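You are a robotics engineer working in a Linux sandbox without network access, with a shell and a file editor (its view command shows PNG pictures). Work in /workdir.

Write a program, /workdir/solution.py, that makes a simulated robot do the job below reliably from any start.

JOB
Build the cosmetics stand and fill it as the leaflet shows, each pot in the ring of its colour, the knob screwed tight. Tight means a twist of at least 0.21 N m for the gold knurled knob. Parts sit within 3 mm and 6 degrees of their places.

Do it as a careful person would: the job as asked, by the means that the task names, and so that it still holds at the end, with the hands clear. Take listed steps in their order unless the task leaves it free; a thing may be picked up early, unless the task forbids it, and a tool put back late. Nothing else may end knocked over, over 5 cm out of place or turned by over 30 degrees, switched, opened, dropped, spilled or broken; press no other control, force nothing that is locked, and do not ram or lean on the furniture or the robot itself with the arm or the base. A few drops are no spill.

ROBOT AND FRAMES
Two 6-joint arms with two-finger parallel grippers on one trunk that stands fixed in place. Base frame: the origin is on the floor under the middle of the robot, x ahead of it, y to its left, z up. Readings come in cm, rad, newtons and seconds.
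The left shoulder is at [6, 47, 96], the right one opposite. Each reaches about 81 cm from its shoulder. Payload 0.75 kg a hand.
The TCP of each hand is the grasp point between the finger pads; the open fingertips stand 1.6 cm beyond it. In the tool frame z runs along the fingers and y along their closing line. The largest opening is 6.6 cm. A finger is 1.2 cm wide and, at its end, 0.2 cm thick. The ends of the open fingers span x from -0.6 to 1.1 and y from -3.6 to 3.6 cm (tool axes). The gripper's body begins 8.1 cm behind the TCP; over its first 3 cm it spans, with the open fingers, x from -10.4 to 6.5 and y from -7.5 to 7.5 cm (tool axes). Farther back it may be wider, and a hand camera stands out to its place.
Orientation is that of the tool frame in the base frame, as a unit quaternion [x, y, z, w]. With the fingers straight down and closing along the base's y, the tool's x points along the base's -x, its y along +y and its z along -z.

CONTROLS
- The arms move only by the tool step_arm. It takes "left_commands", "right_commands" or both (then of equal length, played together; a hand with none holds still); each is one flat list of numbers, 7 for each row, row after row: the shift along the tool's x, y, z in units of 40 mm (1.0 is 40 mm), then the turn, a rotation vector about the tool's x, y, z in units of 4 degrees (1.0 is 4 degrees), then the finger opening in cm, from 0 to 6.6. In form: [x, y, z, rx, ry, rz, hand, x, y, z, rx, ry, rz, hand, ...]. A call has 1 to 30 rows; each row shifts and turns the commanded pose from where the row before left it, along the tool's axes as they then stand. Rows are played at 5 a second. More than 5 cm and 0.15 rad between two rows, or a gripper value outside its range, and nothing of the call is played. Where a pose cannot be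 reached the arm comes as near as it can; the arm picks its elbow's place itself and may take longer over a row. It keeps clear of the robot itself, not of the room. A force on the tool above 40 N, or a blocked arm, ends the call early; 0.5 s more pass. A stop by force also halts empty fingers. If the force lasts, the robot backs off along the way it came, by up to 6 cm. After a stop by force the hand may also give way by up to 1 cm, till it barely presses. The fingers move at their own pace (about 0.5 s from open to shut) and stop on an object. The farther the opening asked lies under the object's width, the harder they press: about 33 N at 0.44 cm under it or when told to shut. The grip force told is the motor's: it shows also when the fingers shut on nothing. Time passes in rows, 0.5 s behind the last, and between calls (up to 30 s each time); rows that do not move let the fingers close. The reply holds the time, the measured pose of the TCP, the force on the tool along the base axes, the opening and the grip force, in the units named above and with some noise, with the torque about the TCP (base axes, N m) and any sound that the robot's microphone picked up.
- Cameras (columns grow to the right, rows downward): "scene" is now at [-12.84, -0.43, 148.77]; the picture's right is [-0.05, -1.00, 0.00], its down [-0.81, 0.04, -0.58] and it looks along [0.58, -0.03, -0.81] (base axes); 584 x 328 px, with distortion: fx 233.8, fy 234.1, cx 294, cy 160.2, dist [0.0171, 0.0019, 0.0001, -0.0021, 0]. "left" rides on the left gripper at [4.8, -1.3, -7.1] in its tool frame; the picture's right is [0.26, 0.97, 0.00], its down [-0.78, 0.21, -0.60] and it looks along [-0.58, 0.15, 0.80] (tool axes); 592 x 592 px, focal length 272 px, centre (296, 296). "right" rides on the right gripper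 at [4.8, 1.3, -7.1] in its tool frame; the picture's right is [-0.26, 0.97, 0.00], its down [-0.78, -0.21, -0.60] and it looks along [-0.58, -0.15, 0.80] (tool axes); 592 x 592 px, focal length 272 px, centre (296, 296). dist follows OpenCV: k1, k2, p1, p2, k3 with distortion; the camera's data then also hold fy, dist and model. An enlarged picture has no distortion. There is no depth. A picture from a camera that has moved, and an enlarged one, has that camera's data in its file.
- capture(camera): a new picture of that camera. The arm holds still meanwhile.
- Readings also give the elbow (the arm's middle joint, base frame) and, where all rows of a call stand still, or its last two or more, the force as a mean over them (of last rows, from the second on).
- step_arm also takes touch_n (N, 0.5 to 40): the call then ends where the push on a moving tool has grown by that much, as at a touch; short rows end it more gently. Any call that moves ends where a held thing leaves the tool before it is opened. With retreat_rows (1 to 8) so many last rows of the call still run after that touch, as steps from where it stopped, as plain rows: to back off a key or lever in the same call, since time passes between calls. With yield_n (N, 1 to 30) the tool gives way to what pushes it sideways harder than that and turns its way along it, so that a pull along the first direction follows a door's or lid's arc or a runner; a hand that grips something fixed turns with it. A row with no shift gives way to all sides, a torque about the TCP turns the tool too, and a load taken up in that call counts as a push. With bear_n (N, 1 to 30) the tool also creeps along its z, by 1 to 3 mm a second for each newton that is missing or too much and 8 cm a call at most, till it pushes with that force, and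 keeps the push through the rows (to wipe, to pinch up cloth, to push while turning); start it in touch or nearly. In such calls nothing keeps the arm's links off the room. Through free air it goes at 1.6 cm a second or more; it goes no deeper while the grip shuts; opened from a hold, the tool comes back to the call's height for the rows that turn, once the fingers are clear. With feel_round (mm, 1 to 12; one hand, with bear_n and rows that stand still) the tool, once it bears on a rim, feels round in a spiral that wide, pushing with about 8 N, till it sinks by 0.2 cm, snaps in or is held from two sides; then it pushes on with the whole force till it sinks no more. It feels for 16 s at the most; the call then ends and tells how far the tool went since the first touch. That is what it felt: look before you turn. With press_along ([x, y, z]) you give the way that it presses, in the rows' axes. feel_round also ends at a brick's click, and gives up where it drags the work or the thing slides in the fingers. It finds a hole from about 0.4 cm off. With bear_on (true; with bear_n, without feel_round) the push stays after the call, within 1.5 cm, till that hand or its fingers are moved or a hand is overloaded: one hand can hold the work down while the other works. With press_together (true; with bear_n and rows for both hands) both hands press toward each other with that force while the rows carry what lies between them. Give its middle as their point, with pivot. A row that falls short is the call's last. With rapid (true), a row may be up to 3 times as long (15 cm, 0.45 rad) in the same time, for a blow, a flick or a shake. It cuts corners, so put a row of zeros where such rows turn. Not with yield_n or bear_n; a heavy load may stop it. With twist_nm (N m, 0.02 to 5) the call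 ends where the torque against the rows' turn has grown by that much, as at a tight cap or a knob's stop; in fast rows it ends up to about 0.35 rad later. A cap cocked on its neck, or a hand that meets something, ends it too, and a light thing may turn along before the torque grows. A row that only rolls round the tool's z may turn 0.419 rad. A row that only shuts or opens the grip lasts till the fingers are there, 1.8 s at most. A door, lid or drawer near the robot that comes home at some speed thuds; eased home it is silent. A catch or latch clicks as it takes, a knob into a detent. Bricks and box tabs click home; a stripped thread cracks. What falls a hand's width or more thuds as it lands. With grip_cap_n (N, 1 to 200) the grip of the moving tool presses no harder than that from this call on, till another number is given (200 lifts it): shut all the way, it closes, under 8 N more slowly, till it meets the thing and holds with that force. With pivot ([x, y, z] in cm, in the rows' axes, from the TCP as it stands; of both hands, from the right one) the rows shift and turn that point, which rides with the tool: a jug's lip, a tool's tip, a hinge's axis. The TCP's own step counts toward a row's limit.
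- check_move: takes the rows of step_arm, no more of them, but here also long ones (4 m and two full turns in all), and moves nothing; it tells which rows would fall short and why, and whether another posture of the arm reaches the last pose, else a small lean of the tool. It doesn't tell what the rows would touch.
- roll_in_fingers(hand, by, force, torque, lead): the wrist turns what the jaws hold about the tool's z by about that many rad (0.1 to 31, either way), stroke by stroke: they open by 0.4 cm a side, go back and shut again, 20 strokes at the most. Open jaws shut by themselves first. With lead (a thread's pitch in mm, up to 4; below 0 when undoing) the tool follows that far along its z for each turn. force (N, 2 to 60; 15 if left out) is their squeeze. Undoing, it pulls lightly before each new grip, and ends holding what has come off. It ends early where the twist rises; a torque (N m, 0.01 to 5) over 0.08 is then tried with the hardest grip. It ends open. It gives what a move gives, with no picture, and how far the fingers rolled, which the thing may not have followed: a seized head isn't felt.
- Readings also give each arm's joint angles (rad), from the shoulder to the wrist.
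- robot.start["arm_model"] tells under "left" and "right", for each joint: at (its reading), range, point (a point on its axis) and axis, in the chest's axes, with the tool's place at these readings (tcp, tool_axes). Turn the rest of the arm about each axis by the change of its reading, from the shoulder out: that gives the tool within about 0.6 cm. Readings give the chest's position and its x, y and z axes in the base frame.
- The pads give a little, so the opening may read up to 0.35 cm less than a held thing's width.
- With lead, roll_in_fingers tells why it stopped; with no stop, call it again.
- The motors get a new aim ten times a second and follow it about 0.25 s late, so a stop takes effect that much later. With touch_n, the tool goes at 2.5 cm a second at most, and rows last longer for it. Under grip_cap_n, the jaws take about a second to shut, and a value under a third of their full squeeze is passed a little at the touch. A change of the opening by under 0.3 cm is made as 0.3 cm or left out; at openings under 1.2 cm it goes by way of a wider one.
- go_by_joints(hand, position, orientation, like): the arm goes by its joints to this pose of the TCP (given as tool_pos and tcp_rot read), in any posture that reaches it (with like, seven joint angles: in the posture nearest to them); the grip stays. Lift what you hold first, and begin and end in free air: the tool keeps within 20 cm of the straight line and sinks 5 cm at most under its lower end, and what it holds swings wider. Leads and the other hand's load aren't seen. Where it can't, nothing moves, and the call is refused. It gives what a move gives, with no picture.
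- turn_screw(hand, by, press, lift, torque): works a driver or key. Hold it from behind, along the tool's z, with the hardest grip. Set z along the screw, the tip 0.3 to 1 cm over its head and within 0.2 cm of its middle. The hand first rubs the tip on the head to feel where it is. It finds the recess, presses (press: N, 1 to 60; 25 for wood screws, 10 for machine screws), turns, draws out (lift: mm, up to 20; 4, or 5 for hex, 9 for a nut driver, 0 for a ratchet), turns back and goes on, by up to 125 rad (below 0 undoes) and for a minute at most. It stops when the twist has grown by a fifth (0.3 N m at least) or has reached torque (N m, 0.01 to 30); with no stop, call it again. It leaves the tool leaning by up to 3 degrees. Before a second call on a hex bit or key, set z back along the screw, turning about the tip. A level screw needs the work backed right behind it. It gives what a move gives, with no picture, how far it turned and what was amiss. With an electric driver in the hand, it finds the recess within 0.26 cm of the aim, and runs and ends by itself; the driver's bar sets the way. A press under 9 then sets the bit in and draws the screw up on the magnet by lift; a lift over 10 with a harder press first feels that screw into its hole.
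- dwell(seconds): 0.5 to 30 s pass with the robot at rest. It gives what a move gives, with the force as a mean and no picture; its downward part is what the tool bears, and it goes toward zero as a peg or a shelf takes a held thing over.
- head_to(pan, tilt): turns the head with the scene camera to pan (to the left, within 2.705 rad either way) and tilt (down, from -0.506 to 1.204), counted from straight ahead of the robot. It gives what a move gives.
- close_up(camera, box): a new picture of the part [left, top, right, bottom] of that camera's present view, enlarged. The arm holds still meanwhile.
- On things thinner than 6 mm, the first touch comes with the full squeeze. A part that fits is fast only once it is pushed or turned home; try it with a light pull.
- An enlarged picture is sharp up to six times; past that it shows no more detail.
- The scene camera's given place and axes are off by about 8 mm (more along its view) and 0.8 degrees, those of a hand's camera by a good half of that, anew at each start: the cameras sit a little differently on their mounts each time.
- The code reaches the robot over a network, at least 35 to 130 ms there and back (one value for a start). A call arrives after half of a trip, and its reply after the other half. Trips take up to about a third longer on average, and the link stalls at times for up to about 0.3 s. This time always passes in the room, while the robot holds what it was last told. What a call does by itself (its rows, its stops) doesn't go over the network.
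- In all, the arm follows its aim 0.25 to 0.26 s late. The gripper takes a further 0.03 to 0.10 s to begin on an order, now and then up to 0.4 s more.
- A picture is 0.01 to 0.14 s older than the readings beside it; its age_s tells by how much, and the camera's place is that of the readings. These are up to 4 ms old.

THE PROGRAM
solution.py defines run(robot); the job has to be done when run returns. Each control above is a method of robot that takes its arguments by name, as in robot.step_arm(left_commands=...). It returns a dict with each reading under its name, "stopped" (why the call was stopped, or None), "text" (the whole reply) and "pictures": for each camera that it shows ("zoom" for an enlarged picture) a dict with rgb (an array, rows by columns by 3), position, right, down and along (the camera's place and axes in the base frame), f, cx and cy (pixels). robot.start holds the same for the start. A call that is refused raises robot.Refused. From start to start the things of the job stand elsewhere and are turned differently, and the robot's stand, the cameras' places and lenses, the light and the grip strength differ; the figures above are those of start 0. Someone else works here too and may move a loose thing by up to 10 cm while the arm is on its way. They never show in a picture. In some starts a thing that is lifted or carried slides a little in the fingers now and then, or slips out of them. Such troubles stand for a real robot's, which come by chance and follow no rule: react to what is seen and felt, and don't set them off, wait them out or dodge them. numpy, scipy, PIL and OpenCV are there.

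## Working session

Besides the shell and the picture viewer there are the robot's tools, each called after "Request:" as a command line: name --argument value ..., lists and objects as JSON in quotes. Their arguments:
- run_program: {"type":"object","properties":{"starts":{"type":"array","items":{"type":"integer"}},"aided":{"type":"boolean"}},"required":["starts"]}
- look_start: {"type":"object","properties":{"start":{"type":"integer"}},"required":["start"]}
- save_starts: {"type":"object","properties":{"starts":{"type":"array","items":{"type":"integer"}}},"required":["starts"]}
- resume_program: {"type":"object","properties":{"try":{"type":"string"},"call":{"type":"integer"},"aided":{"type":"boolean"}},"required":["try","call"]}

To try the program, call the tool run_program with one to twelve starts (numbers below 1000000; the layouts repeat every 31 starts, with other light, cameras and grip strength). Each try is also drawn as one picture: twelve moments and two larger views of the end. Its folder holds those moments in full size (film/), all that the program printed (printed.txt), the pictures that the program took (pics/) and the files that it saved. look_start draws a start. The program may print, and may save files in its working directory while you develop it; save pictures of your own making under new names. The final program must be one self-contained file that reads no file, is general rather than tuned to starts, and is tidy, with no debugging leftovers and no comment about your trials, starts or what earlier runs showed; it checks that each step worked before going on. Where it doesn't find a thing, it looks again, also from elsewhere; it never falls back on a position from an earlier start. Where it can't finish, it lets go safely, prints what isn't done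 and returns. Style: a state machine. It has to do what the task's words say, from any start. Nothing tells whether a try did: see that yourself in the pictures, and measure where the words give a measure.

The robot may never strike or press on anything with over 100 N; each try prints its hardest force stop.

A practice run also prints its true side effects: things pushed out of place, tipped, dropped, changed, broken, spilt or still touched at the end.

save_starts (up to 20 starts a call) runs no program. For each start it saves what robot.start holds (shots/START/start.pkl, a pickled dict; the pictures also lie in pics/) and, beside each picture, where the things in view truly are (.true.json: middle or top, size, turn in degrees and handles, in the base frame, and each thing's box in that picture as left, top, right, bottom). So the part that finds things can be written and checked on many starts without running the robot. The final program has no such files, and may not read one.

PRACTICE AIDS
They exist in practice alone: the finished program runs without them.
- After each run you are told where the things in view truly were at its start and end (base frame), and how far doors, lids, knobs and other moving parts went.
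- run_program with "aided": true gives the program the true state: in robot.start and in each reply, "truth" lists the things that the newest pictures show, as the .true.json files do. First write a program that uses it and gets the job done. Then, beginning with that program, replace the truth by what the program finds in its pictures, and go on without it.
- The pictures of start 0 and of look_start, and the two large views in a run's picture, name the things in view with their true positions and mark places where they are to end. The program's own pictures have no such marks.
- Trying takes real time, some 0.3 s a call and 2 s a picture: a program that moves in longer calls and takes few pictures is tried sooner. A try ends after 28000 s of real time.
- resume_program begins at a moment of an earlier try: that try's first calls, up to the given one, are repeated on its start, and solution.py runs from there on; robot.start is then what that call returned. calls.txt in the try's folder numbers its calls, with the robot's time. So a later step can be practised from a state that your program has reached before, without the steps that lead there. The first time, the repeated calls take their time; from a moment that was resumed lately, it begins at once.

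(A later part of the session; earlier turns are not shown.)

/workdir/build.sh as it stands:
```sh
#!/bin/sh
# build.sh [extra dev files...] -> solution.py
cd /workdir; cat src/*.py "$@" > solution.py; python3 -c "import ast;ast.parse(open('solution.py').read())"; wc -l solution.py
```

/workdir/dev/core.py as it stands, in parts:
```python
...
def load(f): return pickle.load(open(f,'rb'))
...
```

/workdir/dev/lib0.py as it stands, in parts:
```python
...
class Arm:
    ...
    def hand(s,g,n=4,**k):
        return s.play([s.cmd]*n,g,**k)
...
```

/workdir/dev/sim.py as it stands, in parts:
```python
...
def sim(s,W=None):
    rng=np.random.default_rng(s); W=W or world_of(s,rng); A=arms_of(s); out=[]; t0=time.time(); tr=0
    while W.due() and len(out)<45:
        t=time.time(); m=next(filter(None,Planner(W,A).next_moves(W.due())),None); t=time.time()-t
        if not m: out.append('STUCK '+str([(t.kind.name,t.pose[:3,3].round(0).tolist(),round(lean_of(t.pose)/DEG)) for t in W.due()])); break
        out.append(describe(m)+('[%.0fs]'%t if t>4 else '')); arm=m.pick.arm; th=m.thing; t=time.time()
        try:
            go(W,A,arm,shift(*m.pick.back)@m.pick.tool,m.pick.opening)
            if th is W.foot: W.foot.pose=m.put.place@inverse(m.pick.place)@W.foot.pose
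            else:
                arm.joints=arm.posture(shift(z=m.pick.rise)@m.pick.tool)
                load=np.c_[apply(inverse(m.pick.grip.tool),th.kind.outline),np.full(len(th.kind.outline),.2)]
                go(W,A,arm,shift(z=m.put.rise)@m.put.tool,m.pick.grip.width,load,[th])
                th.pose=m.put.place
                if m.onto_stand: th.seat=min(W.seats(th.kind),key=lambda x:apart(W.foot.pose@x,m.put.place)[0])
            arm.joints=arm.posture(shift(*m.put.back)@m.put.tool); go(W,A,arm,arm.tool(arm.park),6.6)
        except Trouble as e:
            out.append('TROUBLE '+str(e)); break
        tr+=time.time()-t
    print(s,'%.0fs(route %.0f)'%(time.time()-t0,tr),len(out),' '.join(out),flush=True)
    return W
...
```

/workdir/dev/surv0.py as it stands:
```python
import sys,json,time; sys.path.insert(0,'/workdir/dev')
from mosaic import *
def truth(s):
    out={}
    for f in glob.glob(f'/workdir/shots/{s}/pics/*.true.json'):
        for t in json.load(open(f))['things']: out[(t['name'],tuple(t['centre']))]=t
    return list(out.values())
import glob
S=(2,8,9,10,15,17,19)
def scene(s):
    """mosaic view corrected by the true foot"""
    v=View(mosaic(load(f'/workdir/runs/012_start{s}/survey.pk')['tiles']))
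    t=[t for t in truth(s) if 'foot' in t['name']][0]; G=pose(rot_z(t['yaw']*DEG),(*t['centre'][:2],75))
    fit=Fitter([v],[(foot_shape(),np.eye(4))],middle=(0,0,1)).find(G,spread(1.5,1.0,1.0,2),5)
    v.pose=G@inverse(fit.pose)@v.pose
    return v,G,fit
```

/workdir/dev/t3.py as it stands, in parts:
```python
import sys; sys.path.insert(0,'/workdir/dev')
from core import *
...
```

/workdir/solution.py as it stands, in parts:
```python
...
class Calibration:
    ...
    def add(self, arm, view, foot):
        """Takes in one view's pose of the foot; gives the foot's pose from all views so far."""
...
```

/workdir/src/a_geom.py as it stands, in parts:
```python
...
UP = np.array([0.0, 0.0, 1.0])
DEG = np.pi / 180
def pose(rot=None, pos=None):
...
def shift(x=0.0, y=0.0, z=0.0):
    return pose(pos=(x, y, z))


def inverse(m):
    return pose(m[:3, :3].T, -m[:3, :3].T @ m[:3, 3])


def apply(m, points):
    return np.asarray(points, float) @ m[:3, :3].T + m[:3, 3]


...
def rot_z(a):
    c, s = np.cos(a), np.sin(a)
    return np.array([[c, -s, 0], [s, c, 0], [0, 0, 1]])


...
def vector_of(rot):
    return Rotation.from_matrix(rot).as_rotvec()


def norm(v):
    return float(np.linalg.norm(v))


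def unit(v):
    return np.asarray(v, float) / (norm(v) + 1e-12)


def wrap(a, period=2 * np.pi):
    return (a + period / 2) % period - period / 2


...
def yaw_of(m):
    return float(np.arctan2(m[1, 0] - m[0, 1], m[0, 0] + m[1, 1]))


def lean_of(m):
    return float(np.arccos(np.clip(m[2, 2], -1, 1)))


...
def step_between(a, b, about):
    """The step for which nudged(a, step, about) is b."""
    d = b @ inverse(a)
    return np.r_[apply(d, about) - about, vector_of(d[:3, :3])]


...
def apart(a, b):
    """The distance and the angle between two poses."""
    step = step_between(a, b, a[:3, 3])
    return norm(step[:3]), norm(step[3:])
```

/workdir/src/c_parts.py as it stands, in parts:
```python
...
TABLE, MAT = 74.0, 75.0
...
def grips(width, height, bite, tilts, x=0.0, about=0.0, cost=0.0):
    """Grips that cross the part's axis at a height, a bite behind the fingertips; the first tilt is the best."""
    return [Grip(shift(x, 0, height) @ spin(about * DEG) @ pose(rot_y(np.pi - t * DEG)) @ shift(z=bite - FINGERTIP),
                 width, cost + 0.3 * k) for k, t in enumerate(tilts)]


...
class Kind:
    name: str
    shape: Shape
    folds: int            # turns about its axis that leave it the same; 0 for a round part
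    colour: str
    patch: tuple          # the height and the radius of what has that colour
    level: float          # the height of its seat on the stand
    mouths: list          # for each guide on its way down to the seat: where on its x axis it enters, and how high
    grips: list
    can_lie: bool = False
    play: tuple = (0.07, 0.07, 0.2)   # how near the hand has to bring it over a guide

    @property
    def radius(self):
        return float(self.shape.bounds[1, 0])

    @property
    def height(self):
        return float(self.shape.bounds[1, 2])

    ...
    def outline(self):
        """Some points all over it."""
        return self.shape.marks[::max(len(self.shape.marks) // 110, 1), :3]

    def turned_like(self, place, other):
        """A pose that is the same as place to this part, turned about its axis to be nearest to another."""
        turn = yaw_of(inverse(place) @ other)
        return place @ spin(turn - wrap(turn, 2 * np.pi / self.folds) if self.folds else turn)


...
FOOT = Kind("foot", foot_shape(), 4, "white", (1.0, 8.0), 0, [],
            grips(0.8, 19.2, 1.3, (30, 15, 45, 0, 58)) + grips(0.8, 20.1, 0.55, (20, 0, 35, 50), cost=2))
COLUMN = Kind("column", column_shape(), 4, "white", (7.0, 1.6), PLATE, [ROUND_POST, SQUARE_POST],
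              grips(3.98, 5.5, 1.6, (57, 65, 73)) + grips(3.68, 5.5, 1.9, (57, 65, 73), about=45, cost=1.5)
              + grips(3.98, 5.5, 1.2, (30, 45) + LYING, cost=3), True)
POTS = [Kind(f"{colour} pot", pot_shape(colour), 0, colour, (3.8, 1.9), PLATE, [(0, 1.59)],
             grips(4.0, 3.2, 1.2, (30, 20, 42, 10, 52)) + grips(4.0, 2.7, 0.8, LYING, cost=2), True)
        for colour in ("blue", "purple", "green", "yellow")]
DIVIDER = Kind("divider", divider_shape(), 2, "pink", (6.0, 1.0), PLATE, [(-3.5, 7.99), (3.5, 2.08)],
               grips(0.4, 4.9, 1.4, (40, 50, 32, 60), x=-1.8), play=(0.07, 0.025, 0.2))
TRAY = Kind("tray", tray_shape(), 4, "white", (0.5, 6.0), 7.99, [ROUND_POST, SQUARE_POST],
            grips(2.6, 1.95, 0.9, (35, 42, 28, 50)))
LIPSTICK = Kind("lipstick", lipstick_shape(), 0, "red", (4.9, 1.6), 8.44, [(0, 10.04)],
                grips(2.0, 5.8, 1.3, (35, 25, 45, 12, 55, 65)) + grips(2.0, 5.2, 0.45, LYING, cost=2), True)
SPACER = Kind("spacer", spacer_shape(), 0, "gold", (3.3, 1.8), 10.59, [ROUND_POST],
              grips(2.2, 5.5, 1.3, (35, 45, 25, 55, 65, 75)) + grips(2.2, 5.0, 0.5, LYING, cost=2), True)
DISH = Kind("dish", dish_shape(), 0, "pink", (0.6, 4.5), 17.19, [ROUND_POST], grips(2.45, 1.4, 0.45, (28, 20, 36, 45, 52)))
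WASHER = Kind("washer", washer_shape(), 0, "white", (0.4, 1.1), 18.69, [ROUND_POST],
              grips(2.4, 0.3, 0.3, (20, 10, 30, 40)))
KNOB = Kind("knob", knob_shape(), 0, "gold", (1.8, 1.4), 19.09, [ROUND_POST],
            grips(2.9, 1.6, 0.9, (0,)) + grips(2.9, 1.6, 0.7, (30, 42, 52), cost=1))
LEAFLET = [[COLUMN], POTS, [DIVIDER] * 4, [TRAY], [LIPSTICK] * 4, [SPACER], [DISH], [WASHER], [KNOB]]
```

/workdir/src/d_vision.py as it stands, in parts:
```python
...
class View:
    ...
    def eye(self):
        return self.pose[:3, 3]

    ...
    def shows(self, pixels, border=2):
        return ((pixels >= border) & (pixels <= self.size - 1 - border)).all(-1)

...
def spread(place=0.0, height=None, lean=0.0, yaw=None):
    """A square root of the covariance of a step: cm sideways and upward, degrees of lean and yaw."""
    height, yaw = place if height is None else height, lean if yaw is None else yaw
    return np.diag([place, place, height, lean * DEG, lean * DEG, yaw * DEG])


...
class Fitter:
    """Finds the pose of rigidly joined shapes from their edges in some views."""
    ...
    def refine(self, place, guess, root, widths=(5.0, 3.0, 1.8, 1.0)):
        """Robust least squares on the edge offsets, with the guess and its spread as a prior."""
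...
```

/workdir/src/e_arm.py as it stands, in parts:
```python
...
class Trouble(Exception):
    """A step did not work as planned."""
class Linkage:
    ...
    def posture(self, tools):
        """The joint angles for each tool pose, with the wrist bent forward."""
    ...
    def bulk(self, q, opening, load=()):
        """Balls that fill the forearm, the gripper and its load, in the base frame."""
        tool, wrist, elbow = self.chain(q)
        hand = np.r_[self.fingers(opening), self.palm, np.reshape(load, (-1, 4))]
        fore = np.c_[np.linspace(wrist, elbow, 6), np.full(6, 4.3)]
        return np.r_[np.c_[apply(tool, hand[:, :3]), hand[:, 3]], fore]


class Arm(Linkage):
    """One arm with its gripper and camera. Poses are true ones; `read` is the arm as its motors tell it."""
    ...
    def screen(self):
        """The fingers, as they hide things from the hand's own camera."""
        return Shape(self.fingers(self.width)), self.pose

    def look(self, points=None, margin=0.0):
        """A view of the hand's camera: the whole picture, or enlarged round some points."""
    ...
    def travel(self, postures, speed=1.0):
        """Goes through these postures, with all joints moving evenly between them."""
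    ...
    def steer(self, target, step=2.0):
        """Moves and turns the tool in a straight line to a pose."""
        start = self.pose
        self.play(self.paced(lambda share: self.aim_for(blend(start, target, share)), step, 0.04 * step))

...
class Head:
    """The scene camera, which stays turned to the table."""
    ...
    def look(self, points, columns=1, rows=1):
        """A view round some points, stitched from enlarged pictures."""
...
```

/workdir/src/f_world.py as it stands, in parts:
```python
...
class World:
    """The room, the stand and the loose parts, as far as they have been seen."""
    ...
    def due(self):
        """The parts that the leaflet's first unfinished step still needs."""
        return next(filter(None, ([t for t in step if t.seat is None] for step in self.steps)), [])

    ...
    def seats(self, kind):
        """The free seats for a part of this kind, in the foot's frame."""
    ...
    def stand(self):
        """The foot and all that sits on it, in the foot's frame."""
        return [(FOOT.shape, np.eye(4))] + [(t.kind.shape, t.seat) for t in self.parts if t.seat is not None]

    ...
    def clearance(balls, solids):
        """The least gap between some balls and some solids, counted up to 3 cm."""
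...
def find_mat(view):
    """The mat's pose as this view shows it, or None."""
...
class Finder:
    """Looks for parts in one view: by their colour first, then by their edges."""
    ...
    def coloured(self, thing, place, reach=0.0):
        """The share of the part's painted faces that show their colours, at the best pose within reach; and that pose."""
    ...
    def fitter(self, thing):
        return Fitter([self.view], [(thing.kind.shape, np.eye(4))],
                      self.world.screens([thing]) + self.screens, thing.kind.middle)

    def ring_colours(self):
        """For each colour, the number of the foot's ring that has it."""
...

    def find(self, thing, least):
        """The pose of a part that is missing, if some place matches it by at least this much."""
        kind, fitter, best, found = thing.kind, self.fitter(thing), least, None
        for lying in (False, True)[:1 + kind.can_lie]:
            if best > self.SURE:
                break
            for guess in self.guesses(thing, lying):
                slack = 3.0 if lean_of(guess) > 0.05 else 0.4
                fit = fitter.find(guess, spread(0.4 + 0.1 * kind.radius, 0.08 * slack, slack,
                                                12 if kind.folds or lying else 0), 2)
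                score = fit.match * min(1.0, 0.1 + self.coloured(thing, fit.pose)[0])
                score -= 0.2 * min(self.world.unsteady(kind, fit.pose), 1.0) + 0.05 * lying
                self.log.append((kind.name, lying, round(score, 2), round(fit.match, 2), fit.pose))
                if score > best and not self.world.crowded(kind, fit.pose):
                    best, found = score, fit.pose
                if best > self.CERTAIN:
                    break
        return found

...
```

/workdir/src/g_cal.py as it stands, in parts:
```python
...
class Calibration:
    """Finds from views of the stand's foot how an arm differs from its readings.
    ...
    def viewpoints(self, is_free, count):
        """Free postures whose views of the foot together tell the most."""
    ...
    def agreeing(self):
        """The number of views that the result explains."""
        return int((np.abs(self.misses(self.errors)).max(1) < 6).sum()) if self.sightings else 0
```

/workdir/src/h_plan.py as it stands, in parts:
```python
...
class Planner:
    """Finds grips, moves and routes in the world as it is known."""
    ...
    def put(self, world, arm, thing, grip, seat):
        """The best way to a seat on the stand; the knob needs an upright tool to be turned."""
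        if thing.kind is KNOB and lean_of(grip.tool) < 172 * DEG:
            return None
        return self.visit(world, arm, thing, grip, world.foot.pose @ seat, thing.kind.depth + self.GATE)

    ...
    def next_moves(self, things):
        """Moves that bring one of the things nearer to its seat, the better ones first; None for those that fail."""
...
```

```bash
cd /workdir && cat > dev/ed.py <<'E'
def sub(f,a,b,n=1):
    f=f if f.startswith('/') else '/workdir/src/'+f
    s=open(f).read(); assert a in s,(f,a); open(f,'w').write(s.replace(a,b) if n==0 else s.replace(a,b,n))
def between(f,a,b,new):
    f=f if f.startswith('/') else '/workdir/src/'+f
    s=open(f).read(); i=s.index(a); j=s.index(b,i) if b else len(s); open(f,'w').write(s[:i]+new+s[j:])
E
cat > src/i_job.py <<'E'


# ------------------------------------------------------------------ the job

class State(Enum):
    STOW = auto()
    LOCATE = auto()
    CALIBRATE = auto()
    SURVEY = auto()
    SEARCH = auto()
    CHOOSE = auto()
    HAUL = auto()
    PICK = auto()
    CARRY = auto()
    INSERT = auto()
    SET_DOWN = auto()
    RELEASE = auto()
    SCREW = auto()
    RECOVER = auto()
    FINISH = auto()


class Job:
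    """The state machine: each state is the method of its name, and returns the next state."""

    SEEN = 0.45
    SEARCH_ORDER = [TRAY, DISH, DIVIDER, *POTS, LIPSTICK, COLUMN, SPACER, WASHER, KNOB]

    def __init__(self, robot):
        readings = dict(robot.start)
        self.robot, self.world = robot, World()
        self.arms = [Arm(robot, side, readings) for side in ("left", "right")]
        self.head = None
        self.move = None          # the move that is under way
        self.hold = None          # the pose of its thing in the tool's frame, while it is held
        self.way_out = None       # a tool pose straight toward which the working arm gets clear
        self.troubles = 0

    def run(self):
        state = State.STOW
        while state:
            try:
                state = getattr(self, state.name.lower())()
            except Trouble as trouble:
                print(f"{state.name.lower()}: {trouble}")
                state = State.RECOVER

    @property
    def planner(self):
        return Planner(self.world, self.arms)

    @property
    def arm(self):
        return self.move.pick.arm

    @property
    def thing(self):
        return self.move.thing

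    @property
    def held(self):
        """The pose of the thing in the hand."""
        return self.arm.pose @ self.hold

    def go(self, arm, posture):
        """Takes an arm, with what it holds, on a free way to a posture."""
        if self.hold is not None and arm is self.arm:
            points = apply(self.hold, self.thing.kind.outline)
            route = self.planner.route(arm, posture, arm.width, np.c_[points, np.full(len(points), 0.2)], [self.thing])
        else:
            route = self.planner.route(arm, posture, max(arm.opening, arm.width))
        arm.travel(route)

    def park(self, keep=None):
        for arm in self.arms:
            if arm is not keep and np.abs(arm.joints - arm.park).max() > 0.15:
                self.go(arm, arm.park)

    # ---- getting to know the place

    def stow(self):
        for arm in self.arms:
            arm.stow()
        self.head = Head(self.robot)
        return State.LOCATE

    def overview(self):
        corners = np.array(list(product((19, 80), (-56, 60), (74, 82))))
        return self.head.look(corners, 3, 2)

    def locate(self):
        world, view = self.world, self.overview()
        world.mat = find_mat(view)
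        if world.mat is None:
            raise Trouble("the mat is not to be seen")
        foot = Finder(world, view).find(world.foot, self.SEEN)
        if foot is None:
            raise Trouble("the stand's foot is not to be seen")
        world.foot.pose = pose(rot_z(yaw_of(foot)), (*foot[:2, 3], MAT))
        fit = Fitter([view], world.stand(), middle=UP * 2).find(world.foot.pose, spread(1.5, 1.0, 1.0, 2), 5)
        self.head.correction = world.foot.pose @ inverse(fit.pose)
        view.pose = self.head.correction @ view.pose
        guess = pose(rot_z(yaw_of(world.mat)), (*apply(self.head.correction, world.mat[:3, 3])[:2], MAT))
        world.mat = Fitter([view], [(World.MAT_SHAPE, np.eye(4))]).find(guess, spread(1, 0, 0, 2)).pose
        world.rings = Finder(world, view).ring_colours()
        return State.CALIBRATE

    def calibrate(self):
        world = self.world
        for arm in self.arms:
            calibration, solids = Calibration(arm, world.foot.pose), world.solids()

            def is_free(q):
                balls = arm.bulk(q, Arm.OPEN)
                return (balls[:-6, 2] - balls[:-6, 3]).min() > 100 and world.clearance(balls + (0, 0, 0, 2), solids) > 2.5

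            postures = calibration.viewpoints(is_free, 11)
            wanted, spare = postures[:7], postures[7:]
            while wanted:
                q = wanted.pop(np.argmin([np.abs(p - arm.joints).max() for p in wanted]))
                direct = all(is_free(p) for p in np.linspace(arm.joints, q, 9)[1:-1])
                arm.travel([q] if direct else [arm.park, q])
                whole, screens = arm.look(), [arm.screen()]
                doubt = spread(2, 1.5, 3.5) if len(calibration.sightings) < 3 else spread(1, 1, 2)
                fit = Fitter([whole], world.stand(), screens, UP * 2).find(world.foot.pose, doubt, 5)
                near = arm.look(apply(fit.pose, FOOT.outline[FOOT.outline[:, 2] < 11]), 0.5)
                fit = Fitter([whole, near], world.stand(), screens, UP * 2).refine(fit.pose, fit.pose, spread(1, 1, 3))
                if fit.match > 0.55:
                    calibration.add(near, fit.pose)
                if not wanted and spare and calibration.agreeing() < 6:
                    wanted.append(spare.pop(0))
            arm.travel([arm.park])
            if calibration.agreeing() < 4:
                raise Trouble(f"the {arm.side} hand's views of the foot do not agree")
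        return State.SURVEY

    def survey(self):
        """Checks in a picture of the table that all is where it was, and looks for what is not."""
        world = self.world
        self.park()
        finder = Finder(world, self.overview())
        for thing in world.loose:
            if thing.pose is not None and not self.holds(thing):
                thing.pose = finder.confirm(thing, self.SEEN)
        self.find_missing(finder)
        if not world.due():
            return State.FINISH
        return State.CHOOSE if any(t.pose is not None for t in world.due()) else State.SEARCH

    def holds(self, thing):
        return self.hold is not None and thing is self.thing

    def find_missing(self, finder):
        for thing in sorted(self.world.loose, key=lambda t: self.SEARCH_ORDER.index(t.kind)):
            if thing.pose is None:
                thing.pose = finder.find(thing, self.SEEN)

    def search(self):
        raise Trouble(f"the {self.world.due()[0].kind.name} is not to be seen")

    # ---- one move

    def choose(self):
        things = [t for t in self.world.due() if t.pose is not None]
        self.move = next(filter(None, self.planner.next_moves(things)), None)
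        if not self.move:
            raise Trouble(f"there is no way to move the {things[0].kind.name}")
        self.park(self.arm)
        return State.HAUL if self.thing is self.world.foot else State.PICK

    def sight_stand(self, arm, views, doubt):
        """Puts the stand's pose right by what a hand's camera shows."""
        world = self.world
        others = [arm.screen(), (World.FIXTURES, world.mat)]
        others += [(t.kind.shape, t.pose) for t in world.loose if t.pose is not None]
        fit = Fitter(views, world.stand(), others, UP * 2).find(world.foot.pose, doubt)
        if fit.count > 60:
            if fit.match < self.SEEN:
                raise Trouble("the stand is not where it was")
            world.foot.pose = fit.pose
        return fit

    def sight(self, arm, views, thing, doubt):
        """A part's pose, near the known one, by what a hand's camera shows."""
        others = self.world.screens([thing]) + [arm.screen()]
        return Fitter(views, [(thing.kind.shape, np.eye(4))], others, thing.kind.middle).find(thing.pose, doubt)

    def approach(self, visit):
        arm = visit.arm
        arm.opening = visit.opening
        self.go(arm, arm.posture(shift(*visit.back) @ visit.tool))
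        self.way_out = shift(*visit.back) @ visit.tool

    def grasp(self, visit):
        """Takes the open hand from its way in to the part, and shuts it there."""
        arm, tool, way = visit.arm, visit.tool, -unit(visit.back)
        arm.settle(np.eye(4), shift(*way * -3.5) @ tool, (0.2, 0.12, 0.3), way, rounds=4)
        for short in (0.5, 0.0):
            arm.glide((tool - arm.pose)[:3, 3] - way * short, step=1.0)
        if apart(arm.pose, tool)[0] > 0.45:
            raise Trouble(f"the hand does not get round the {self.thing.kind.name}")
        self.hold = inverse(arm.pose) @ visit.place
        self.hold[1, 3] = inverse(visit.grip.tool)[1, 3]
        arm.grip(0.0)
        self.check_grip()

    def check_grip(self):
        if not -min(0.45, self.move.pick.grip.width - 0.15) < self.arm.width - self.move.pick.grip.width < 0.3:
            raise Trouble(f"the {self.thing.kind.name} is not well in the hand")

    def let_go(self, visit):
        arm = visit.arm
        arm.grip(visit.opening)
        self.hold, self.way_out = None, shift(*visit.back) @ arm.pose
        arm.glide(UP * Arm.SLACK * 0.7, visit.back)
        self.way_out = None

    def haul(self):
        """Lifts the stand a little by its post, and sets it down elsewhere."""
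        move, arm, foot = self.move, self.arm, self.world.foot
        known = inverse(foot.pose) @ move.pick.place
        self.approach(move.pick)
        self.sight_stand(arm, [arm.look()], spread(0.5, 0.1, 0.3, 2))
        move.pick.place = foot.pose @ known
        self.grasp(move.pick)
        low = arm.pose[2, 3]
        for _ in range(6):
            if arm.pose[2, 3] < low + 0.7:
                arm.glide(UP * (low + 1.3 - arm.pose[2, 3]), step=0.5)
        self.check_grip()
        arm.steer(shift(z=arm.pose[2, 3] - low) @ move.put.place @ inverse(self.hold), step=1.2)
        for _ in range(6):
            if arm.pose[2, 3] > low + 0.15:
                arm.glide(UP * (low - 0.3 - arm.pose[2, 3]), step=0.5)
        guess = self.held @ inverse(known)
        foot.pose = pose(rot_z(yaw_of(guess)), (*guess[:2, 3], MAT))
        self.let_go(move.put)
        self.sight_stand(arm, [arm.look()], spread(1.0, 0.1, 0.3, 8))
        return State.SURVEY

    def pick(self):
        visit, arm, thing = self.move.pick, self.arm, self.thing
        known, lying = inverse(thing.pose) @ visit.place, lean_of(thing.pose) > 1
        self.approach(visit)
        view = arm.look(apply(thing.pose, thing.kind.outline), 2.0)
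        fit = self.sight(arm, [view], thing, spread(0.6, 0.4, 2, 5 if thing.kind.folds or lying else 0))
        if fit.match < self.SEEN:
            thing.pose = None
            raise Trouble(f"the {thing.kind.name} is not where it was")
        distance, angle = apart(thing.pose, fit.pose)
        thing.pose = fit.pose
        if distance > 1.2 or angle > 9 * DEG:
            self.way_out = None
            return State.CHOOSE
        visit.place = thing.pose @ known
        self.grasp(visit)
        self.way_out = shift(z=visit.rise) @ arm.pose
        arm.glide(UP * (visit.rise + Arm.SLACK), step=1.0)
        self.way_out = None
        self.check_grip()
        return State.CARRY

    def carry(self):
        put = self.move.put
        self.go(self.arm, self.arm.posture(shift(z=put.rise) @ put.tool))
        self.way_out = shift(z=put.rise) @ put.tool
        self.check_grip()
        return State.INSERT if self.move.onto_stand else State.SET_DOWN

    def measure(self, doubt=0.3):
        """Finds how the part lies in the hand, and where the stand is."""
        arm, thing = self.arm, self.thing
        thing.pose = self.held
        points = apply(thing.pose, thing.kind.outline)
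        views = [arm.look(), arm.look(np.r_[points, points - UP * 2], 0.5)]
        fit = self.sight(arm, views, thing, spread(doubt, doubt, 12 * doubt))
        if fit.match < self.SEEN:
            raise Trouble(f"the {thing.kind.name} is not to be seen in the hand")
        thing.pose, self.hold = fit.pose, inverse(views[0].tool) @ fit.pose
        if self.move.onto_stand:
            self.sight_stand(arm, views, spread(doubt, 0.1, 0.2, 4 * doubt))
            for host in self.world.parts:
                if (host.kind, thing.kind) in ((COLUMN, DIVIDER), (TRAY, LIPSTICK)):
                    self.sight_seat(arm, views, host, spread(0.08, 0.02, 0.2, 1.5))

    def sight_seat(self, arm, views, thing, doubt):
        """Puts right how a part sits on the stand."""
        seat, foot = thing.seat, self.world.foot.pose
        thing.seat, thing.pose = None, foot @ seat
        fit = self.sight(arm, views, thing, doubt)
        thing.seat = inverse(foot) @ fit.pose if fit.match > self.SEEN else seat
        return fit

    def seat(self):
        """The seat that the held part is to take, in the foot's frame."""
        wanted = inverse(self.world.foot.pose) @ self.move.put.place
        return min(self.world.seats(self.thing.kind), key=lambda seat: apart(seat, wanted)[0])

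    def goal(self):
        """The pose that the held part is to take."""
        place = self.world.foot.pose @ self.seat() if self.move.onto_stand else self.move.put.place
        return self.thing.kind.turned_like(place, self.held)

    def height(self):
        """How far the held part is over its goal."""
        return (self.held - self.goal())[2, 3]

    def lower(self, height, step):
        """Takes the held part down to a height over its goal, and tells whether it gets there."""
        while self.height() > height + 0.1:
            before = self.height()
            down = min(before - height + 0.05, 3.0)
            aside = (self.goal() - self.held)[:3, 3] * (0.5, 0.5, 0) * (down > 1)
            self.arm.glide(aside - UP * down, step=step)
            if before - self.height() < 0.6 * down - 0.05:
                return self.height() < height + 0.2
        return True

    def line_up(self, x, height):
        """Holds the part squarely over its goal, by the point at x on its base."""
        arm, kind = self.arm, self.thing.kind
        for _ in range(4):
            goal, before = self.goal(), self.held
            seat = self.world.foot.pose @ self.seat()
            lead = inverse(goal) @ seat @ shift(x) if kind.folds else np.eye(4)
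            near = arm.settle(self.hold @ lead, shift(z=height) @ goal @ lead, kind.play)
            self.measure(0.1)
            miss = inverse(shift(z=height) @ self.goal() @ lead) @ self.held @ lead
            if norm(miss[:3, 3] / kind.play) < 1.3 and lean_of(miss) < 1.5 * DEG:
                return
        
    def insert(self):
        arm, kind = self.arm, self.thing.kind
        self.measure()
        for _ in range(5):
            x, mouth = kind.mouths[0]
            self.line_up(x, kind.depth + 0.6)
            if self.lower(max(kind.depth - 0.6, kind.drop), 0.3):
                self.measure(0.15)
                if self.height() < max(kind.depth - 0.35, kind.drop + 0.1) and apart(self.held, self.goal())[1] < 3 * DEG:
                    break
            arm.glide(UP * (kind.depth + 1.2 - self.height() + Arm.SLACK), step=0.7)
            self.measure()
        else:
            raise Trouble(f"the {kind.name} does not go in")
        if kind is KNOB:
            return State.SCREW
        for x, mouth in kind.mouths[1:]:
            if not (self.lower(mouth - kind.level + 0.5, 1.0) and self.lower(mouth - kind.level - 0.5, 0.3)):
                raise Trouble(f"the {kind.name} sticks on its way down")
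        if not (self.lower(kind.drop + 0.5, 1.0) and self.lower(kind.drop, 0.3)):
            raise Trouble(f"the {kind.name} sticks on its way down")
        return State.RELEASE

    def set_down(self):
        self.measure()
        self.arm.settle(self.hold, shift(z=1.0) @ self.goal(), (0.5, 0.5, 0.4), rounds=3)
        self.lower(-0.05, 0.4)
        return State.RELEASE

    def release(self):
        arm, thing, world = self.arm, self.thing, self.world
        seat, thing.pose = self.move.onto_stand and self.seat(), self.goal()
        self.let_go(self.move.put)
        views = [arm.look(), arm.look(apply(thing.pose, thing.kind.outline), 1.0)]
        if self.move.onto_stand:
            self.sight_stand(arm, views, spread(0.3, 0.1, 0.2, 1.5))
        fit = self.sight(arm, views, thing, spread(0.3, 0.3, 3, 4 * bool(thing.kind.folds)))
        if fit.match < self.SEEN:
            thing.pose = None
            raise Trouble(f"the {thing.kind.name} is not where it was left")
        thing.pose = fit.pose
        if self.move.onto_stand:
            found = thing.kind.turned_like(inverse(world.foot.pose) @ fit.pose, seat)
            distance, angle = apart(seat, found)
            if distance > 0.27 or angle > 5 * DEG:
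                raise Trouble(f"the {thing.kind.name} does not sit in its place")
            thing.seat = found
        return State.SURVEY

    def screw(self):
        return State.FINISH

    def recover(self):
        return None

    def finish(self):
        self.park()
        return None


def run(robot):
    Job(robot).run()
E
python3 - <<'E'
import sys; sys.path.insert(0,'dev')
from ed import *
sub('c_parts.py','''    can_lie: bool = False
''','''    can_lie: bool = False
    drop: float = 0.0     # how far over its seat it is let go
''')
sub('c_parts.py','grips(2.4, 0.3, 0.3, (20, 10, 30, 40)))','grips(2.4, 0.2, 0.3, (20, 10, 30)), drop=0.5)')
sub('h_plan.py','''        return self.visit(world, arm, thing, grip, world.foot.pose @ seat, thing.kind.depth + self.GATE)''',
'''        place = shift(z=thing.kind.drop) @ world.foot.pose @ seat
        return self.visit(world, arm, thing, grip, place, thing.kind.depth - thing.kind.drop + self.GATE)''')
sub('f_world.py','''    def find(self, thing, least):''','''    def confirm(self, thing, least):
        """The pose of a part that was known, or None if the view shows that it has gone."""
        fit = self.fitter(thing).find(thing.pose, spread(0.3, 0.05, 0.5, 2), 1)
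        if fit.count < 15:
            return thing.pose
        if fit.match * min(1.0, 0.3 + self.coloured(thing, fit.pose)[0]) < 0.9 * least:
            return None
        return thing.pose if apart(thing.pose, fit.pose)[0] < 0.7 else fit.pose

    def find(self, thing, least):''')
sub('/workdir/dev/sim.py','arm.tool(arm.park),6.6)','arm.tool(arm.park),m.put.opening)')
E
cat > dev/hooks.py <<'E'


# ---- dev hooks: tracing, snapshots, resume
import pickle, os, time, sys
_T0=time.time()
class Proxy:
    def __init__(s,robot,n=0): s.r=robot; s.n=n; s.start=robot.start; s.Refused=robot.Refused; s.last=robot.start
    def __getattr__(s,k):
        def f(**a):
            s.n+=1; r=getattr(s.r,k)(**a); s.last=r; return r
        return f
_KINDS=[FOOT]+[k for st in LEAFLET for k in st]
def _key(o):
    for i,k in enumerate(_KINDS):
        if o is k: return ('kind',i)
        if o is k.shape: return ('shape',i)
        if type(o) is Grip:
            for j,g in enumerate(k.grips):
                if o is g: return ('grip',i,j)
class _P(pickle.Pickler):
    def persistent_id(s,o):
        if type(o) is Proxy: return ('robot',)
        if type(o) in (Kind,Shape,Grip): return _key(o)
        if isinstance(o,type) and o.__module__==Job.__module__: return ('cls',o.__name__)
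class _U(pickle.Unpickler):
    def persistent_load(s,p):
        if p[0]=='robot': return s.robot
        if p[0]=='cls': return globals()[p[1]]
        k=_KINDS[p[1]]
        return k if p[0]=='kind' else k.shape if p[0]=='shape' else k.grips[min(p[2],len(k.grips)-1)]
_log=open('trace.txt','w') if os.getcwd().startswith('/workdir/runs') else None
def T(*a):
    if _log: print(*a,file=_log,flush=True)
def _r(x,n=2): return np.round(np.asarray(x,float),n).tolist()
def _desc(m):
    t=round(180-lean_of(m.pick.grip.tool)/DEG)
    if m.thing.kind is FOOT: return 'HAUL %s%d to (%.0f,%.0f) %+.0f'%(m.pick.arm.side[0],t,*m.put.place[:2,3],wrap(yaw_of(m.put.place)-yaw_of(m.pick.place))/DEG)
    return '%s%s %s%d cost %.1f from %s lean %d'%('' if m.onto_stand else 'ASIDE ',m.thing.kind.name,m.pick.arm.side[0],t,m.cost,_r(m.pick.place[:3,3],1),lean_of(m.pick.place)/DEG)
_n=[0]
def _wrap_fit(name):
    orig=getattr(Job,name)
    def f(self,arm,views,*a,**k):
        th=a[0] if name=='sight' else self.world.foot; before=th.pose
        bodies=[(th.kind.shape,np.eye(4))] if name=='sight' else self.world.stand()
        others=(self.world.screens([th]) if name=='sight' else [(t.kind.shape,t.pose) for t in self.world.loose if t.pose is not None])+[arm.screen()]
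        fit=None
        try:
            fit=orig(self,arm,views,*a,**k); return fit
        finally:
            _n[0]+=1; P=fit.pose if fit else before; st=step_between(before,P,apply(before,th.kind.middle))
            T('   fit%03d'%_n[0],th.kind.name,'m%.2f n%d'%(fit.match,fit.count) if fit else 'FAILED','moved',_r(st[:3]),_r(st[3:]/DEG,1),'doubt mm',_r(fit.doubt[:3]*10) if fit else '')
            os.makedirs('fits',exist_ok=True)
            with open('fits/%03d.pk'%_n[0],'wb') as o:
                _P(o).dump(dict(views=[(cv2.imencode('.png',v.rgb)[1],v.f,v.centre,v.pose,v.tool) for v in views],name=th.kind.name,bodies=bodies,others=others[:-1] and [(s,p) for s,p in others if _key(s)],width=arm.width,side=arm.side,before=before,pose=P,match=fit and fit.match))
    setattr(Job,name,f)
_wrap_fit('sight'); _wrap_fit('sight_stand')
_settle=Arm.settle
def settle(self,frame,target,play,*a,**k):
    n=self.robot.n; r=_settle(self,frame,target,play,*a,**k); m=inverse(target)@self.pose@frame
    T('   settle',r,'rounds',self.robot.n-n,'miss',_r(m[:3,3]),_r(vector_of(m[:3,:3])/DEG,1)); return r
Arm.settle=settle
_job=[None]
_glide=Arm.glide
def glide(self,*m,**k):
    a=self.pose; _glide(self,*m,**k); j=_job[0]; ex=''
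    if j.hold is not None and j.move.onto_stand:
        d=inverse(j.goal())@j.held; ex='rel goal %s %s'%(_r(d[:3,3]),_r(vector_of(d[:3,:3])/DEG,1))
    T('   glide c%d'%self.robot.n,_r(sum(m)),'got',_r((self.pose-a)[:3,3]),'F',_r(self.readings[self.side+'_wrist_force'],0),'w',self.width,ex)
Arm.glide=glide
_grip=Arm.grip
def grip(self,o,**k):
    a=self.pose; _grip(self,o,**k); T('   grip',o,'->',self.width,self.readings[self.side+'_grip_force'],'tool moved',_r((self.pose-a)[:3,3]))
Arm.grip=grip
def _wrap_state(st):
    name=st.name.lower(); orig=getattr(Job,name)
    def f(self):
        if self._depth: return orig(self)
        os.makedirs('snap',exist_ok=True)
        with open('snap/%04d_%s.pk'%(self.robot.n,st.name),'wb') as o:
            hw=self.head and self.head.whole
            if hw: hw._gaps=None; hw.tone=hw.slope=hw.facing=None
            _P(o).dump(dict(vars(self)))
        T('%s c%d t%.0f real%.0f'%(st.name,self.robot.n,self.arms[0].readings['time'],time.time()-_T0),_desc(self.move) if name in('pick','haul') else '')
        if OPT.get('stop') and OPT['stop'](self,st): return None
        self._depth=1
        try: return orig(self)
        except Trouble as e:
            T('  TROUBLE',e); raise
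        finally: self._depth=0
    setattr(Job,name,f)
Job._depth=0
for _s in State: _wrap_state(_s)
OPT={}
if os.path.exists('/workdir/dev/opt.py'): exec(open('/workdir/dev/opt.py').read())
def run(robot):
    px=Proxy(robot)
    if robot.start.get('time',0)>0.5:
        f=OPT['resume']; px.n=int(os.path.basename(f)[:4]); u=_U(open(f,'rb')); u.robot=px; d=u.load()
        job=Job.__new__(Job); vars(job).update(OPT.get('defaults',{})); vars(job).update(d); job._depth=0; _job[0]=job
        T('resumed',f,'time',job.arms[0].readings['time'],robot.start['time'])
        job.run(State[OPT.get('state') or os.path.basename(f)[5:-3]])
    else:
        job=_job[0]=Job(px); job.run()
    T('END c%d t%.0f real%.0f'%(px.n,job.arms[0].readings['time'],time.time()-_T0))
E
python3 - <<'E'
import sys; sys.path.insert(0,'/workdir/dev')
from ed import *
sub('i_job.py','''    def run(self):
        state = State.STOW
''','''    def run(self, state=State.STOW):
''')
E
echo "OPT={}" > dev/opt.py; ./build.sh dev/hooks.py; timeout 300 python3 dev/sim.py 0
```

```text
2136 solution.py
0 15s(route 4) 19 col:r65/3.8 yel:r30/0.1 blu:r42/3.5 HAULl(44,-1 -90) pur:r30/1.1 gre:r30/1.7 div:r32/2.0 div:r32/3.8 ASIDE-lip:r25/0.4 HAULr(44,-1 -105) div:r32/1.9 HAULr(44,-1 -60) div:r40/1.9 tra:l35/3.9 lip:r35/0.8 lip:r35/1.1 lip:r35/1.2 lip:r25/4.2 TROUBLE there is no free way for the right arm
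```

Request:
run_program --starts '[0]'

```text
start 0: the program ran to its end; ended at 224 s after 156 calls; force stops 0; side effects: tiers pot purple broken; tiers pot purple is still touched; picture: runs/015_start0/film.png
truly, at the start (base frame, cm): cream stand foot middle [53.0, 0.8, 85.3], turned -90.0 degrees; grooved cream column middle [33.5, -10.9, 77.5], turned -56.0 degrees; small green pot middle [42.1, -43.9, 76.1], turned -174.0 degrees; pink divider middle [60.0, -14.2, 78.0], turned 0.0 degrees; red lipstick middle [34.4, -23.0, 77.6], turned -51.0 degrees; small blue pot middle [39.8, -32.1, 77.1], turned -166.0 degrees; pink divider middle [60.0, -18.2, 78.0], turned 0.0 degrees; red lipstick middle [53.4, -21.6, 78.6], turned 158.0 degrees; small yellow pot middle [37.0, 1.3, 77.1], turned 24.0 degrees; pink divider middle [60.0, -22.2, 78.0], turned 0.0 degrees; red lipstick middle [62.3, -41.4, 77.6], turned 100.0 degrees; small purple pot middle [50.0, -28.5, 77.1], turned -101.0 degrees; pink divider middle [60.0, -26.2, 78.0], turned 0.0 degrees; red lipstick middle [42.0, -21.3, 78.6], turned -35.0 degrees; cream lipstick tray middle [64.0, 33.4, 76.3], turned 35.0 degrees; gold spacer middle [53.3, -11.7, 78.3], turned -80.0 degrees
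truly, at the end (base frame, cm): cream stand foot middle [52.8, 0.6, 85.3], turned -90.0 degrees; grooved cream column middle [52.8, 0.6, 79.5], turned 90.0 degrees; small green pot middle [42.1, -43.9, 76.1], turned -174.0 degrees; pink divider middle [60.0, -14.2, 78.0], turned 0.0 degrees; red lipstick middle [34.4, -23.0, 77.6], turned -51.0 degrees; small blue pot middle [39.8, -32.1, 77.1], turned -167.0 degrees; pink divider middle [60.0, -18.2, 78.0], turned 0.0 degrees; red lipstick middle [53.4, -21.6, 78.6], turned 158.0 degrees; small yellow pot middle [48.8, 4.6, 78.1], turned 40.0 degrees; pink divider middle [60.0, -22.2, 78.0], turned 0.0 degrees; small purple pot middle [50.1, -28.5, 77.2], turned -101.0 degrees; pink divider middle [60.0, -26.2, 78.0], turned 0.0 degrees; red lipstick middle [42.0, -21.3, 78.6], turned -35.0 degrees; cream lipstick tray middle [64.0, 33.4, 76.3], turned 35.0 degrees; gold spacer middle [53.3, -11.7, 78.3], turned -80.0 degrees; pink top dish middle [39.9, 36.4, 75.8], turned 116.0 degrees
pick: the purple pot is not well in the hand
```

```bash
cd /workdir && cut -c1-200 runs/015_start0/trace.txt; tail -4 runs/015_start0/calls.txt | cut -c1-300
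```

```text
STOW c0 t0 real0 
LOCATE c7 t9 real7 
CALIBRATE c13 t9 real12 
SURVEY c59 t99 real86 
CHOOSE c65 t99 real92 
PICK c65 t99 real92 column r65 cost 3.8 from [33.9, -11.4, 74.0] lean 0
   fit001 column m0.87 n420 moved [0.08, -0.02, 0.01] [-0.3, -0.2, 0.7] doubt mm [0.2, 0.38, 0.17]
   settle True rounds 2 miss [-0.0, -0.08, 0.03] [0.2, 0.0, 0.1]
   glide c70 [0.05, 0.07, -2.99] got [-0.02, -0.13, -3.18] F [-4.0, -12.0, 4.0] w 5.61 
   glide c71 [0.07, 0.19, -0.31] got [0.1, 0.32, -0.32] F [-4.0, -13.0, 5.0] w 5.61 
   grip 0.0 -> 3.88 32.8 tool moved [-0.01, -0.02, -0.15]
   glide c73 [0.0, 0.0, 5.0] got [-0.14, -0.27, 3.77] F [5.0, 15.0, -9.0] w 3.88 rel goal [12.06, -19.55, 1.65] [-0.8, -0.7, 34.8]
CARRY c73 t118 real105 
INSERT c75 t126 real113 
   fit002 column m0.85 n2122 moved [-0.08, -0.09, 0.01] [-0.2, 0.3, -0.3] doubt mm [0.02, 0.1, 0.07]
   fit003 foot m0.93 n69 moved [0.01, 0.1, -0.02] [-0.0, 0.0, 0.0] doubt mm [0.65, 1.22, 0.73]
   settle False rounds 6 miss [-0.04, 0.03, 0.22] [0.3, -0.1, 0.2]
   fit004 column m0.86 n2114 moved [-0.03, -0.01, 0.05] [-0.0, -0.0, -0.0] doubt mm [0.02, 0.09, 0.06]
   fit005 foot m0.96 n105 moved [0.02, 0.03, 0.0] [-0.0, 0.0, 0.0] doubt mm [0.51, 0.77, 0.44]
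   settle False rounds 6 miss [-0.04, -0.03, -0.32] [0.1, 0.2, 0.2]
   fit006 column m0.87 n2111 moved [-0.06, -0.0, 0.05] [0.1, 0.0, -0.0] doubt mm [0.02, 0.09, 0.06]
   fit007 foot m0.96 n116 moved [0.02, -0.01, -0.02] [0.0, -0.0, 0.0] doubt mm [0.5, 0.75, 0.54]
   settle True rounds 3 miss [-0.04, 0.05, 0.01] [0.2, 0.0, 0.1]
   fit008 column m0.86 n2109 moved [-0.07, -0.0, 0.05] [0.1, -0.0, 0.1] doubt mm [0.02, 0.09, 0.06]
   fit009 foot m0.95 n113 moved [-0.01, -0.01, -0.0] [-0.0, -0.0, 0.0] doubt mm [0.5, 0.71, 0.5]
   glide c99 [0.02, -0.03, -1.26] got [0.01, 0.02, -0.73] F [2.0, 1.0, 6.0] w 3.88 rel goal [0.1, -0.01, 19.49] [-0.1, -0.7, 0.1]
   glide c100 [0.0, 0.0, -0.53] got [0.06, -0.08, -0.82] F [-1.0, -1.0, 3.0] w 3.88 rel goal [-0.0, -0.08, 18.67] [-0.2, -0.4, 0.0]
   fit010 column m0.84 n2117 moved [-0.06, -0.04, -0.05] [-0.1, 0.1, 0.1] doubt mm [0.02, 0.1, 0.07]
   fit011 foot m0.96 n104 moved [0.02, -0.01, 0.06] [-0.0, -0.0, 0.0] doubt mm [0.5, 0.93, 0.5]
   glide c103 [-0.02, -0.01, -3.0] got [-0.12, -0.06, -2.91] F [1.0, 0.0, 3.0] w 3.88 rel goal [-0.05, 0.05, 15.63] [-0.3, -0.2, -0.1]
   glide c104 [0.03, 0.02, -3.0] got [-0.03, -0.05, -2.93] F [2.0, 0.0, 3.0] w 3.88 rel goal [-0.1, 0.08, 12.7] [-0.3, -0.2, -0.1]
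   glide c105 [0.05, 0.04, -3.0] got [0.02, -0.07, -3.08] F [-2.0, -3.0, 4.0] w 3.88 rel goal [-0.16, 0.08, 9.62] [-0.1, -0.2, -0.2]
   glide c106 [0.0, 0.0, -0.97] got [0.05, 0.04, -0.87] F [1.0, 0.0, 4.0] w 3.88 rel goal [-0.11, 0.01, 8.75] [-0.4, -0.3, -0.2]
   glide c107 [0.01, 0.05, -3.0] got [-0.03, -0.04, -3.07] F [-2.0, -3.0, 4.0] w 3.88 rel goal [-0.16, 0.05, 5.68] [-0.3, -0.3, -0.5]
   glide c108 [0.03, 0.08, -3.0] got [-0.08, -0.1, -3.3] F [-10.0, -7.0, 5.0] w 3.88 rel goal [-0.27, 0.16, 2.38] [0.0, -0.0, -0.5]
   glide c109 [0.08, 0.14, -1.93] got [-0.02, -0.01, -2.09] F [-12.0, -9.0, 5.0] w 3.88 rel goal [-0.3, 0.2, 0.29] [0.1, 0.1, -0.5]
   glide c110 [0.0, 0.0, -0.34] got [-0.01, -0.01, -0.3] F [-11.0, -9.0, 6.0] w 3.88 rel goal [-0.32, 0.22, -0.01] [0.2, 0.3, -0.5]
RELEASE c110 t169 real174 
   grip 5.58 -> 5.58 0.0 tool moved [0.0, -0.0, -0.01]
   glide c112 [0.0, 0.0, 7.7] got [0.12, 0.03, 5.45] F [3.0, 2.0, -8.0] w 5.58 
   fit012 foot m0.89 n1217 moved [-0.21, -0.31, 0.07] [-0.0, 0.1, -0.2] doubt mm [0.06, 0.14, 0.11]
   fit013 column m0.87 n1418 moved [-0.23, -0.35, 0.06] [0.4, 0.0, -0.5] doubt mm [0.04, 0.19, 0.08]
SURVEY c114 t173 real180 
CHOOSE c121 t180 real187 
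PICK c121 t180 real188 yellow pot l30 cost 0.2 from [37.4, 0.8, 75.0] lean 0
   fit014 yellow pot m0.86 n447 moved [-0.06, -0.01, 0.05] [-0.2, 0.0, 0.0] doubt mm [0.1, 0.12, 0.2]
   settle True rounds 1 miss [0.12, 0.03, 0.13] [0.1, 0.1, 0.3]
   glide c125 [0.77, -1.34, -2.43] got [0.53, -0.98, -2.81] F [-5.0, 8.0, 5.0] w 5.61 
   glide c126 [0.36, -0.57, -0.05] got [0.37, -0.64, -0.11] F [-6.0, 9.0, 4.0] w 5.61 
   grip 0.0 -> 3.88 32.4 tool moved [0.01, -0.03, -0.0]
   glide c128 [0.0, 0.0, 5.0] got [-0.24, 0.14, 3.3] F [1.0, -1.0, -9.0] w 3.88 rel goal [-3.27, -12.11, 2.25] [-0.6, 1.6, 0.0]
CARRY c128 t194 real200 
INSERT c129 t196 real203 
   fit015 yellow pot m0.83 n718 moved [0.05, -0.06, 0.03] [0.1, -0.2, 0.0] doubt mm [0.06, 0.05, 0.06]
   fit016 foot m0.86 n2055 moved [0.02, -0.02, -0.08] [0.0, -0.1, -0.1] doubt mm [0.05, 0.04, 0.05]
   settle True rounds 2 miss [0.06, -0.03, -0.03] [-0.0, -0.1, 0.1]
   fit017 yellow pot m0.88 n716 moved [0.03, -0.01, -0.01] [-0.1, -0.0, -0.0] doubt mm [0.06, 0.04, 0.06]
   fit018 foot m0.84 n2016 moved [-0.01, 0.02, 0.0] [0.0, 0.0, -0.0] doubt mm [0.05, 0.05, 0.06]
   glide c136 [-0.01, 0.04, -1.19] got [-0.03, 0.06, -1.13] F [1.0, -1.0, 4.0] w 3.88 rel goal [-0.01, -0.02, 0.01] [0.0, 0.0, 0.0]
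   fit019 yellow pot m0.85 n619 moved [0.03, 0.0, 0.04] [-0.1, 0.1, 0.0] doubt mm [0.07, 0.05, 0.07]
   fit020 foot m0.83 n2051 moved [-0.0, 0.03, -0.0] [0.0, 0.0, 0.0] doubt mm [0.05, 0.04, 0.07]
RELEASE c138 t203 real216 
   grip 5.6 -> 5.55 0.0 tool moved [0.01, -0.01, -0.0]
   glide c140 [-2.49, 2.46, 6.76] got [-2.56, 2.42, 5.27] F [10.0, -10.0, -6.0] w 5.55 
   fit021 foot m0.85 n2388 moved [-0.02, -0.04, -0.03] [0.0, 0.0, 0.0] doubt mm [0.07, 0.06, 0.07]
   fit022 yellow pot m0.83 n612 moved [0.0, -0.08, 0.02] [0.0, 0.0, -0.0] doubt mm [0.1, 0.07, 0.12]
SURVEY c142 t208 real223 
CHOOSE c149 t212 real228 
PICK c149 t212 real228 purple pot r30 cost 0.9 from [50.8, -28.8, 75.0] lean 0
   fit023 purple pot m0.84 n435 moved [-0.06, 0.09, 0.04] [-0.0, -0.2, 0.0] doubt mm [0.13, 0.11, 0.19]
   settle True rounds 2 miss [-0.08, 0.05, -0.02] [0.1, 0.2, 0.0]
   glide c154 [1.05, 1.0, -2.66] got [0.57, 0.74, -3.06] F [-8.0, -3.0, 5.0] w 5.58 
   glide c155 [0.65, 0.44, -0.03] got [0.8, 0.41, -0.02] F [-7.0, -3.0, 4.0] w 5.58 
   grip 0.0 -> 3.13 31.9 tool moved [0.01, 0.13, 0.03]
  TROUBLE the purple pot is not well in the hand
RECOVER c156 t224 real236 
END c156 t224 real236
153 220.1 s step_arm
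154 221.9 s step_arm
155 222.7 s step_arm
156 223.7 s step_arm
```

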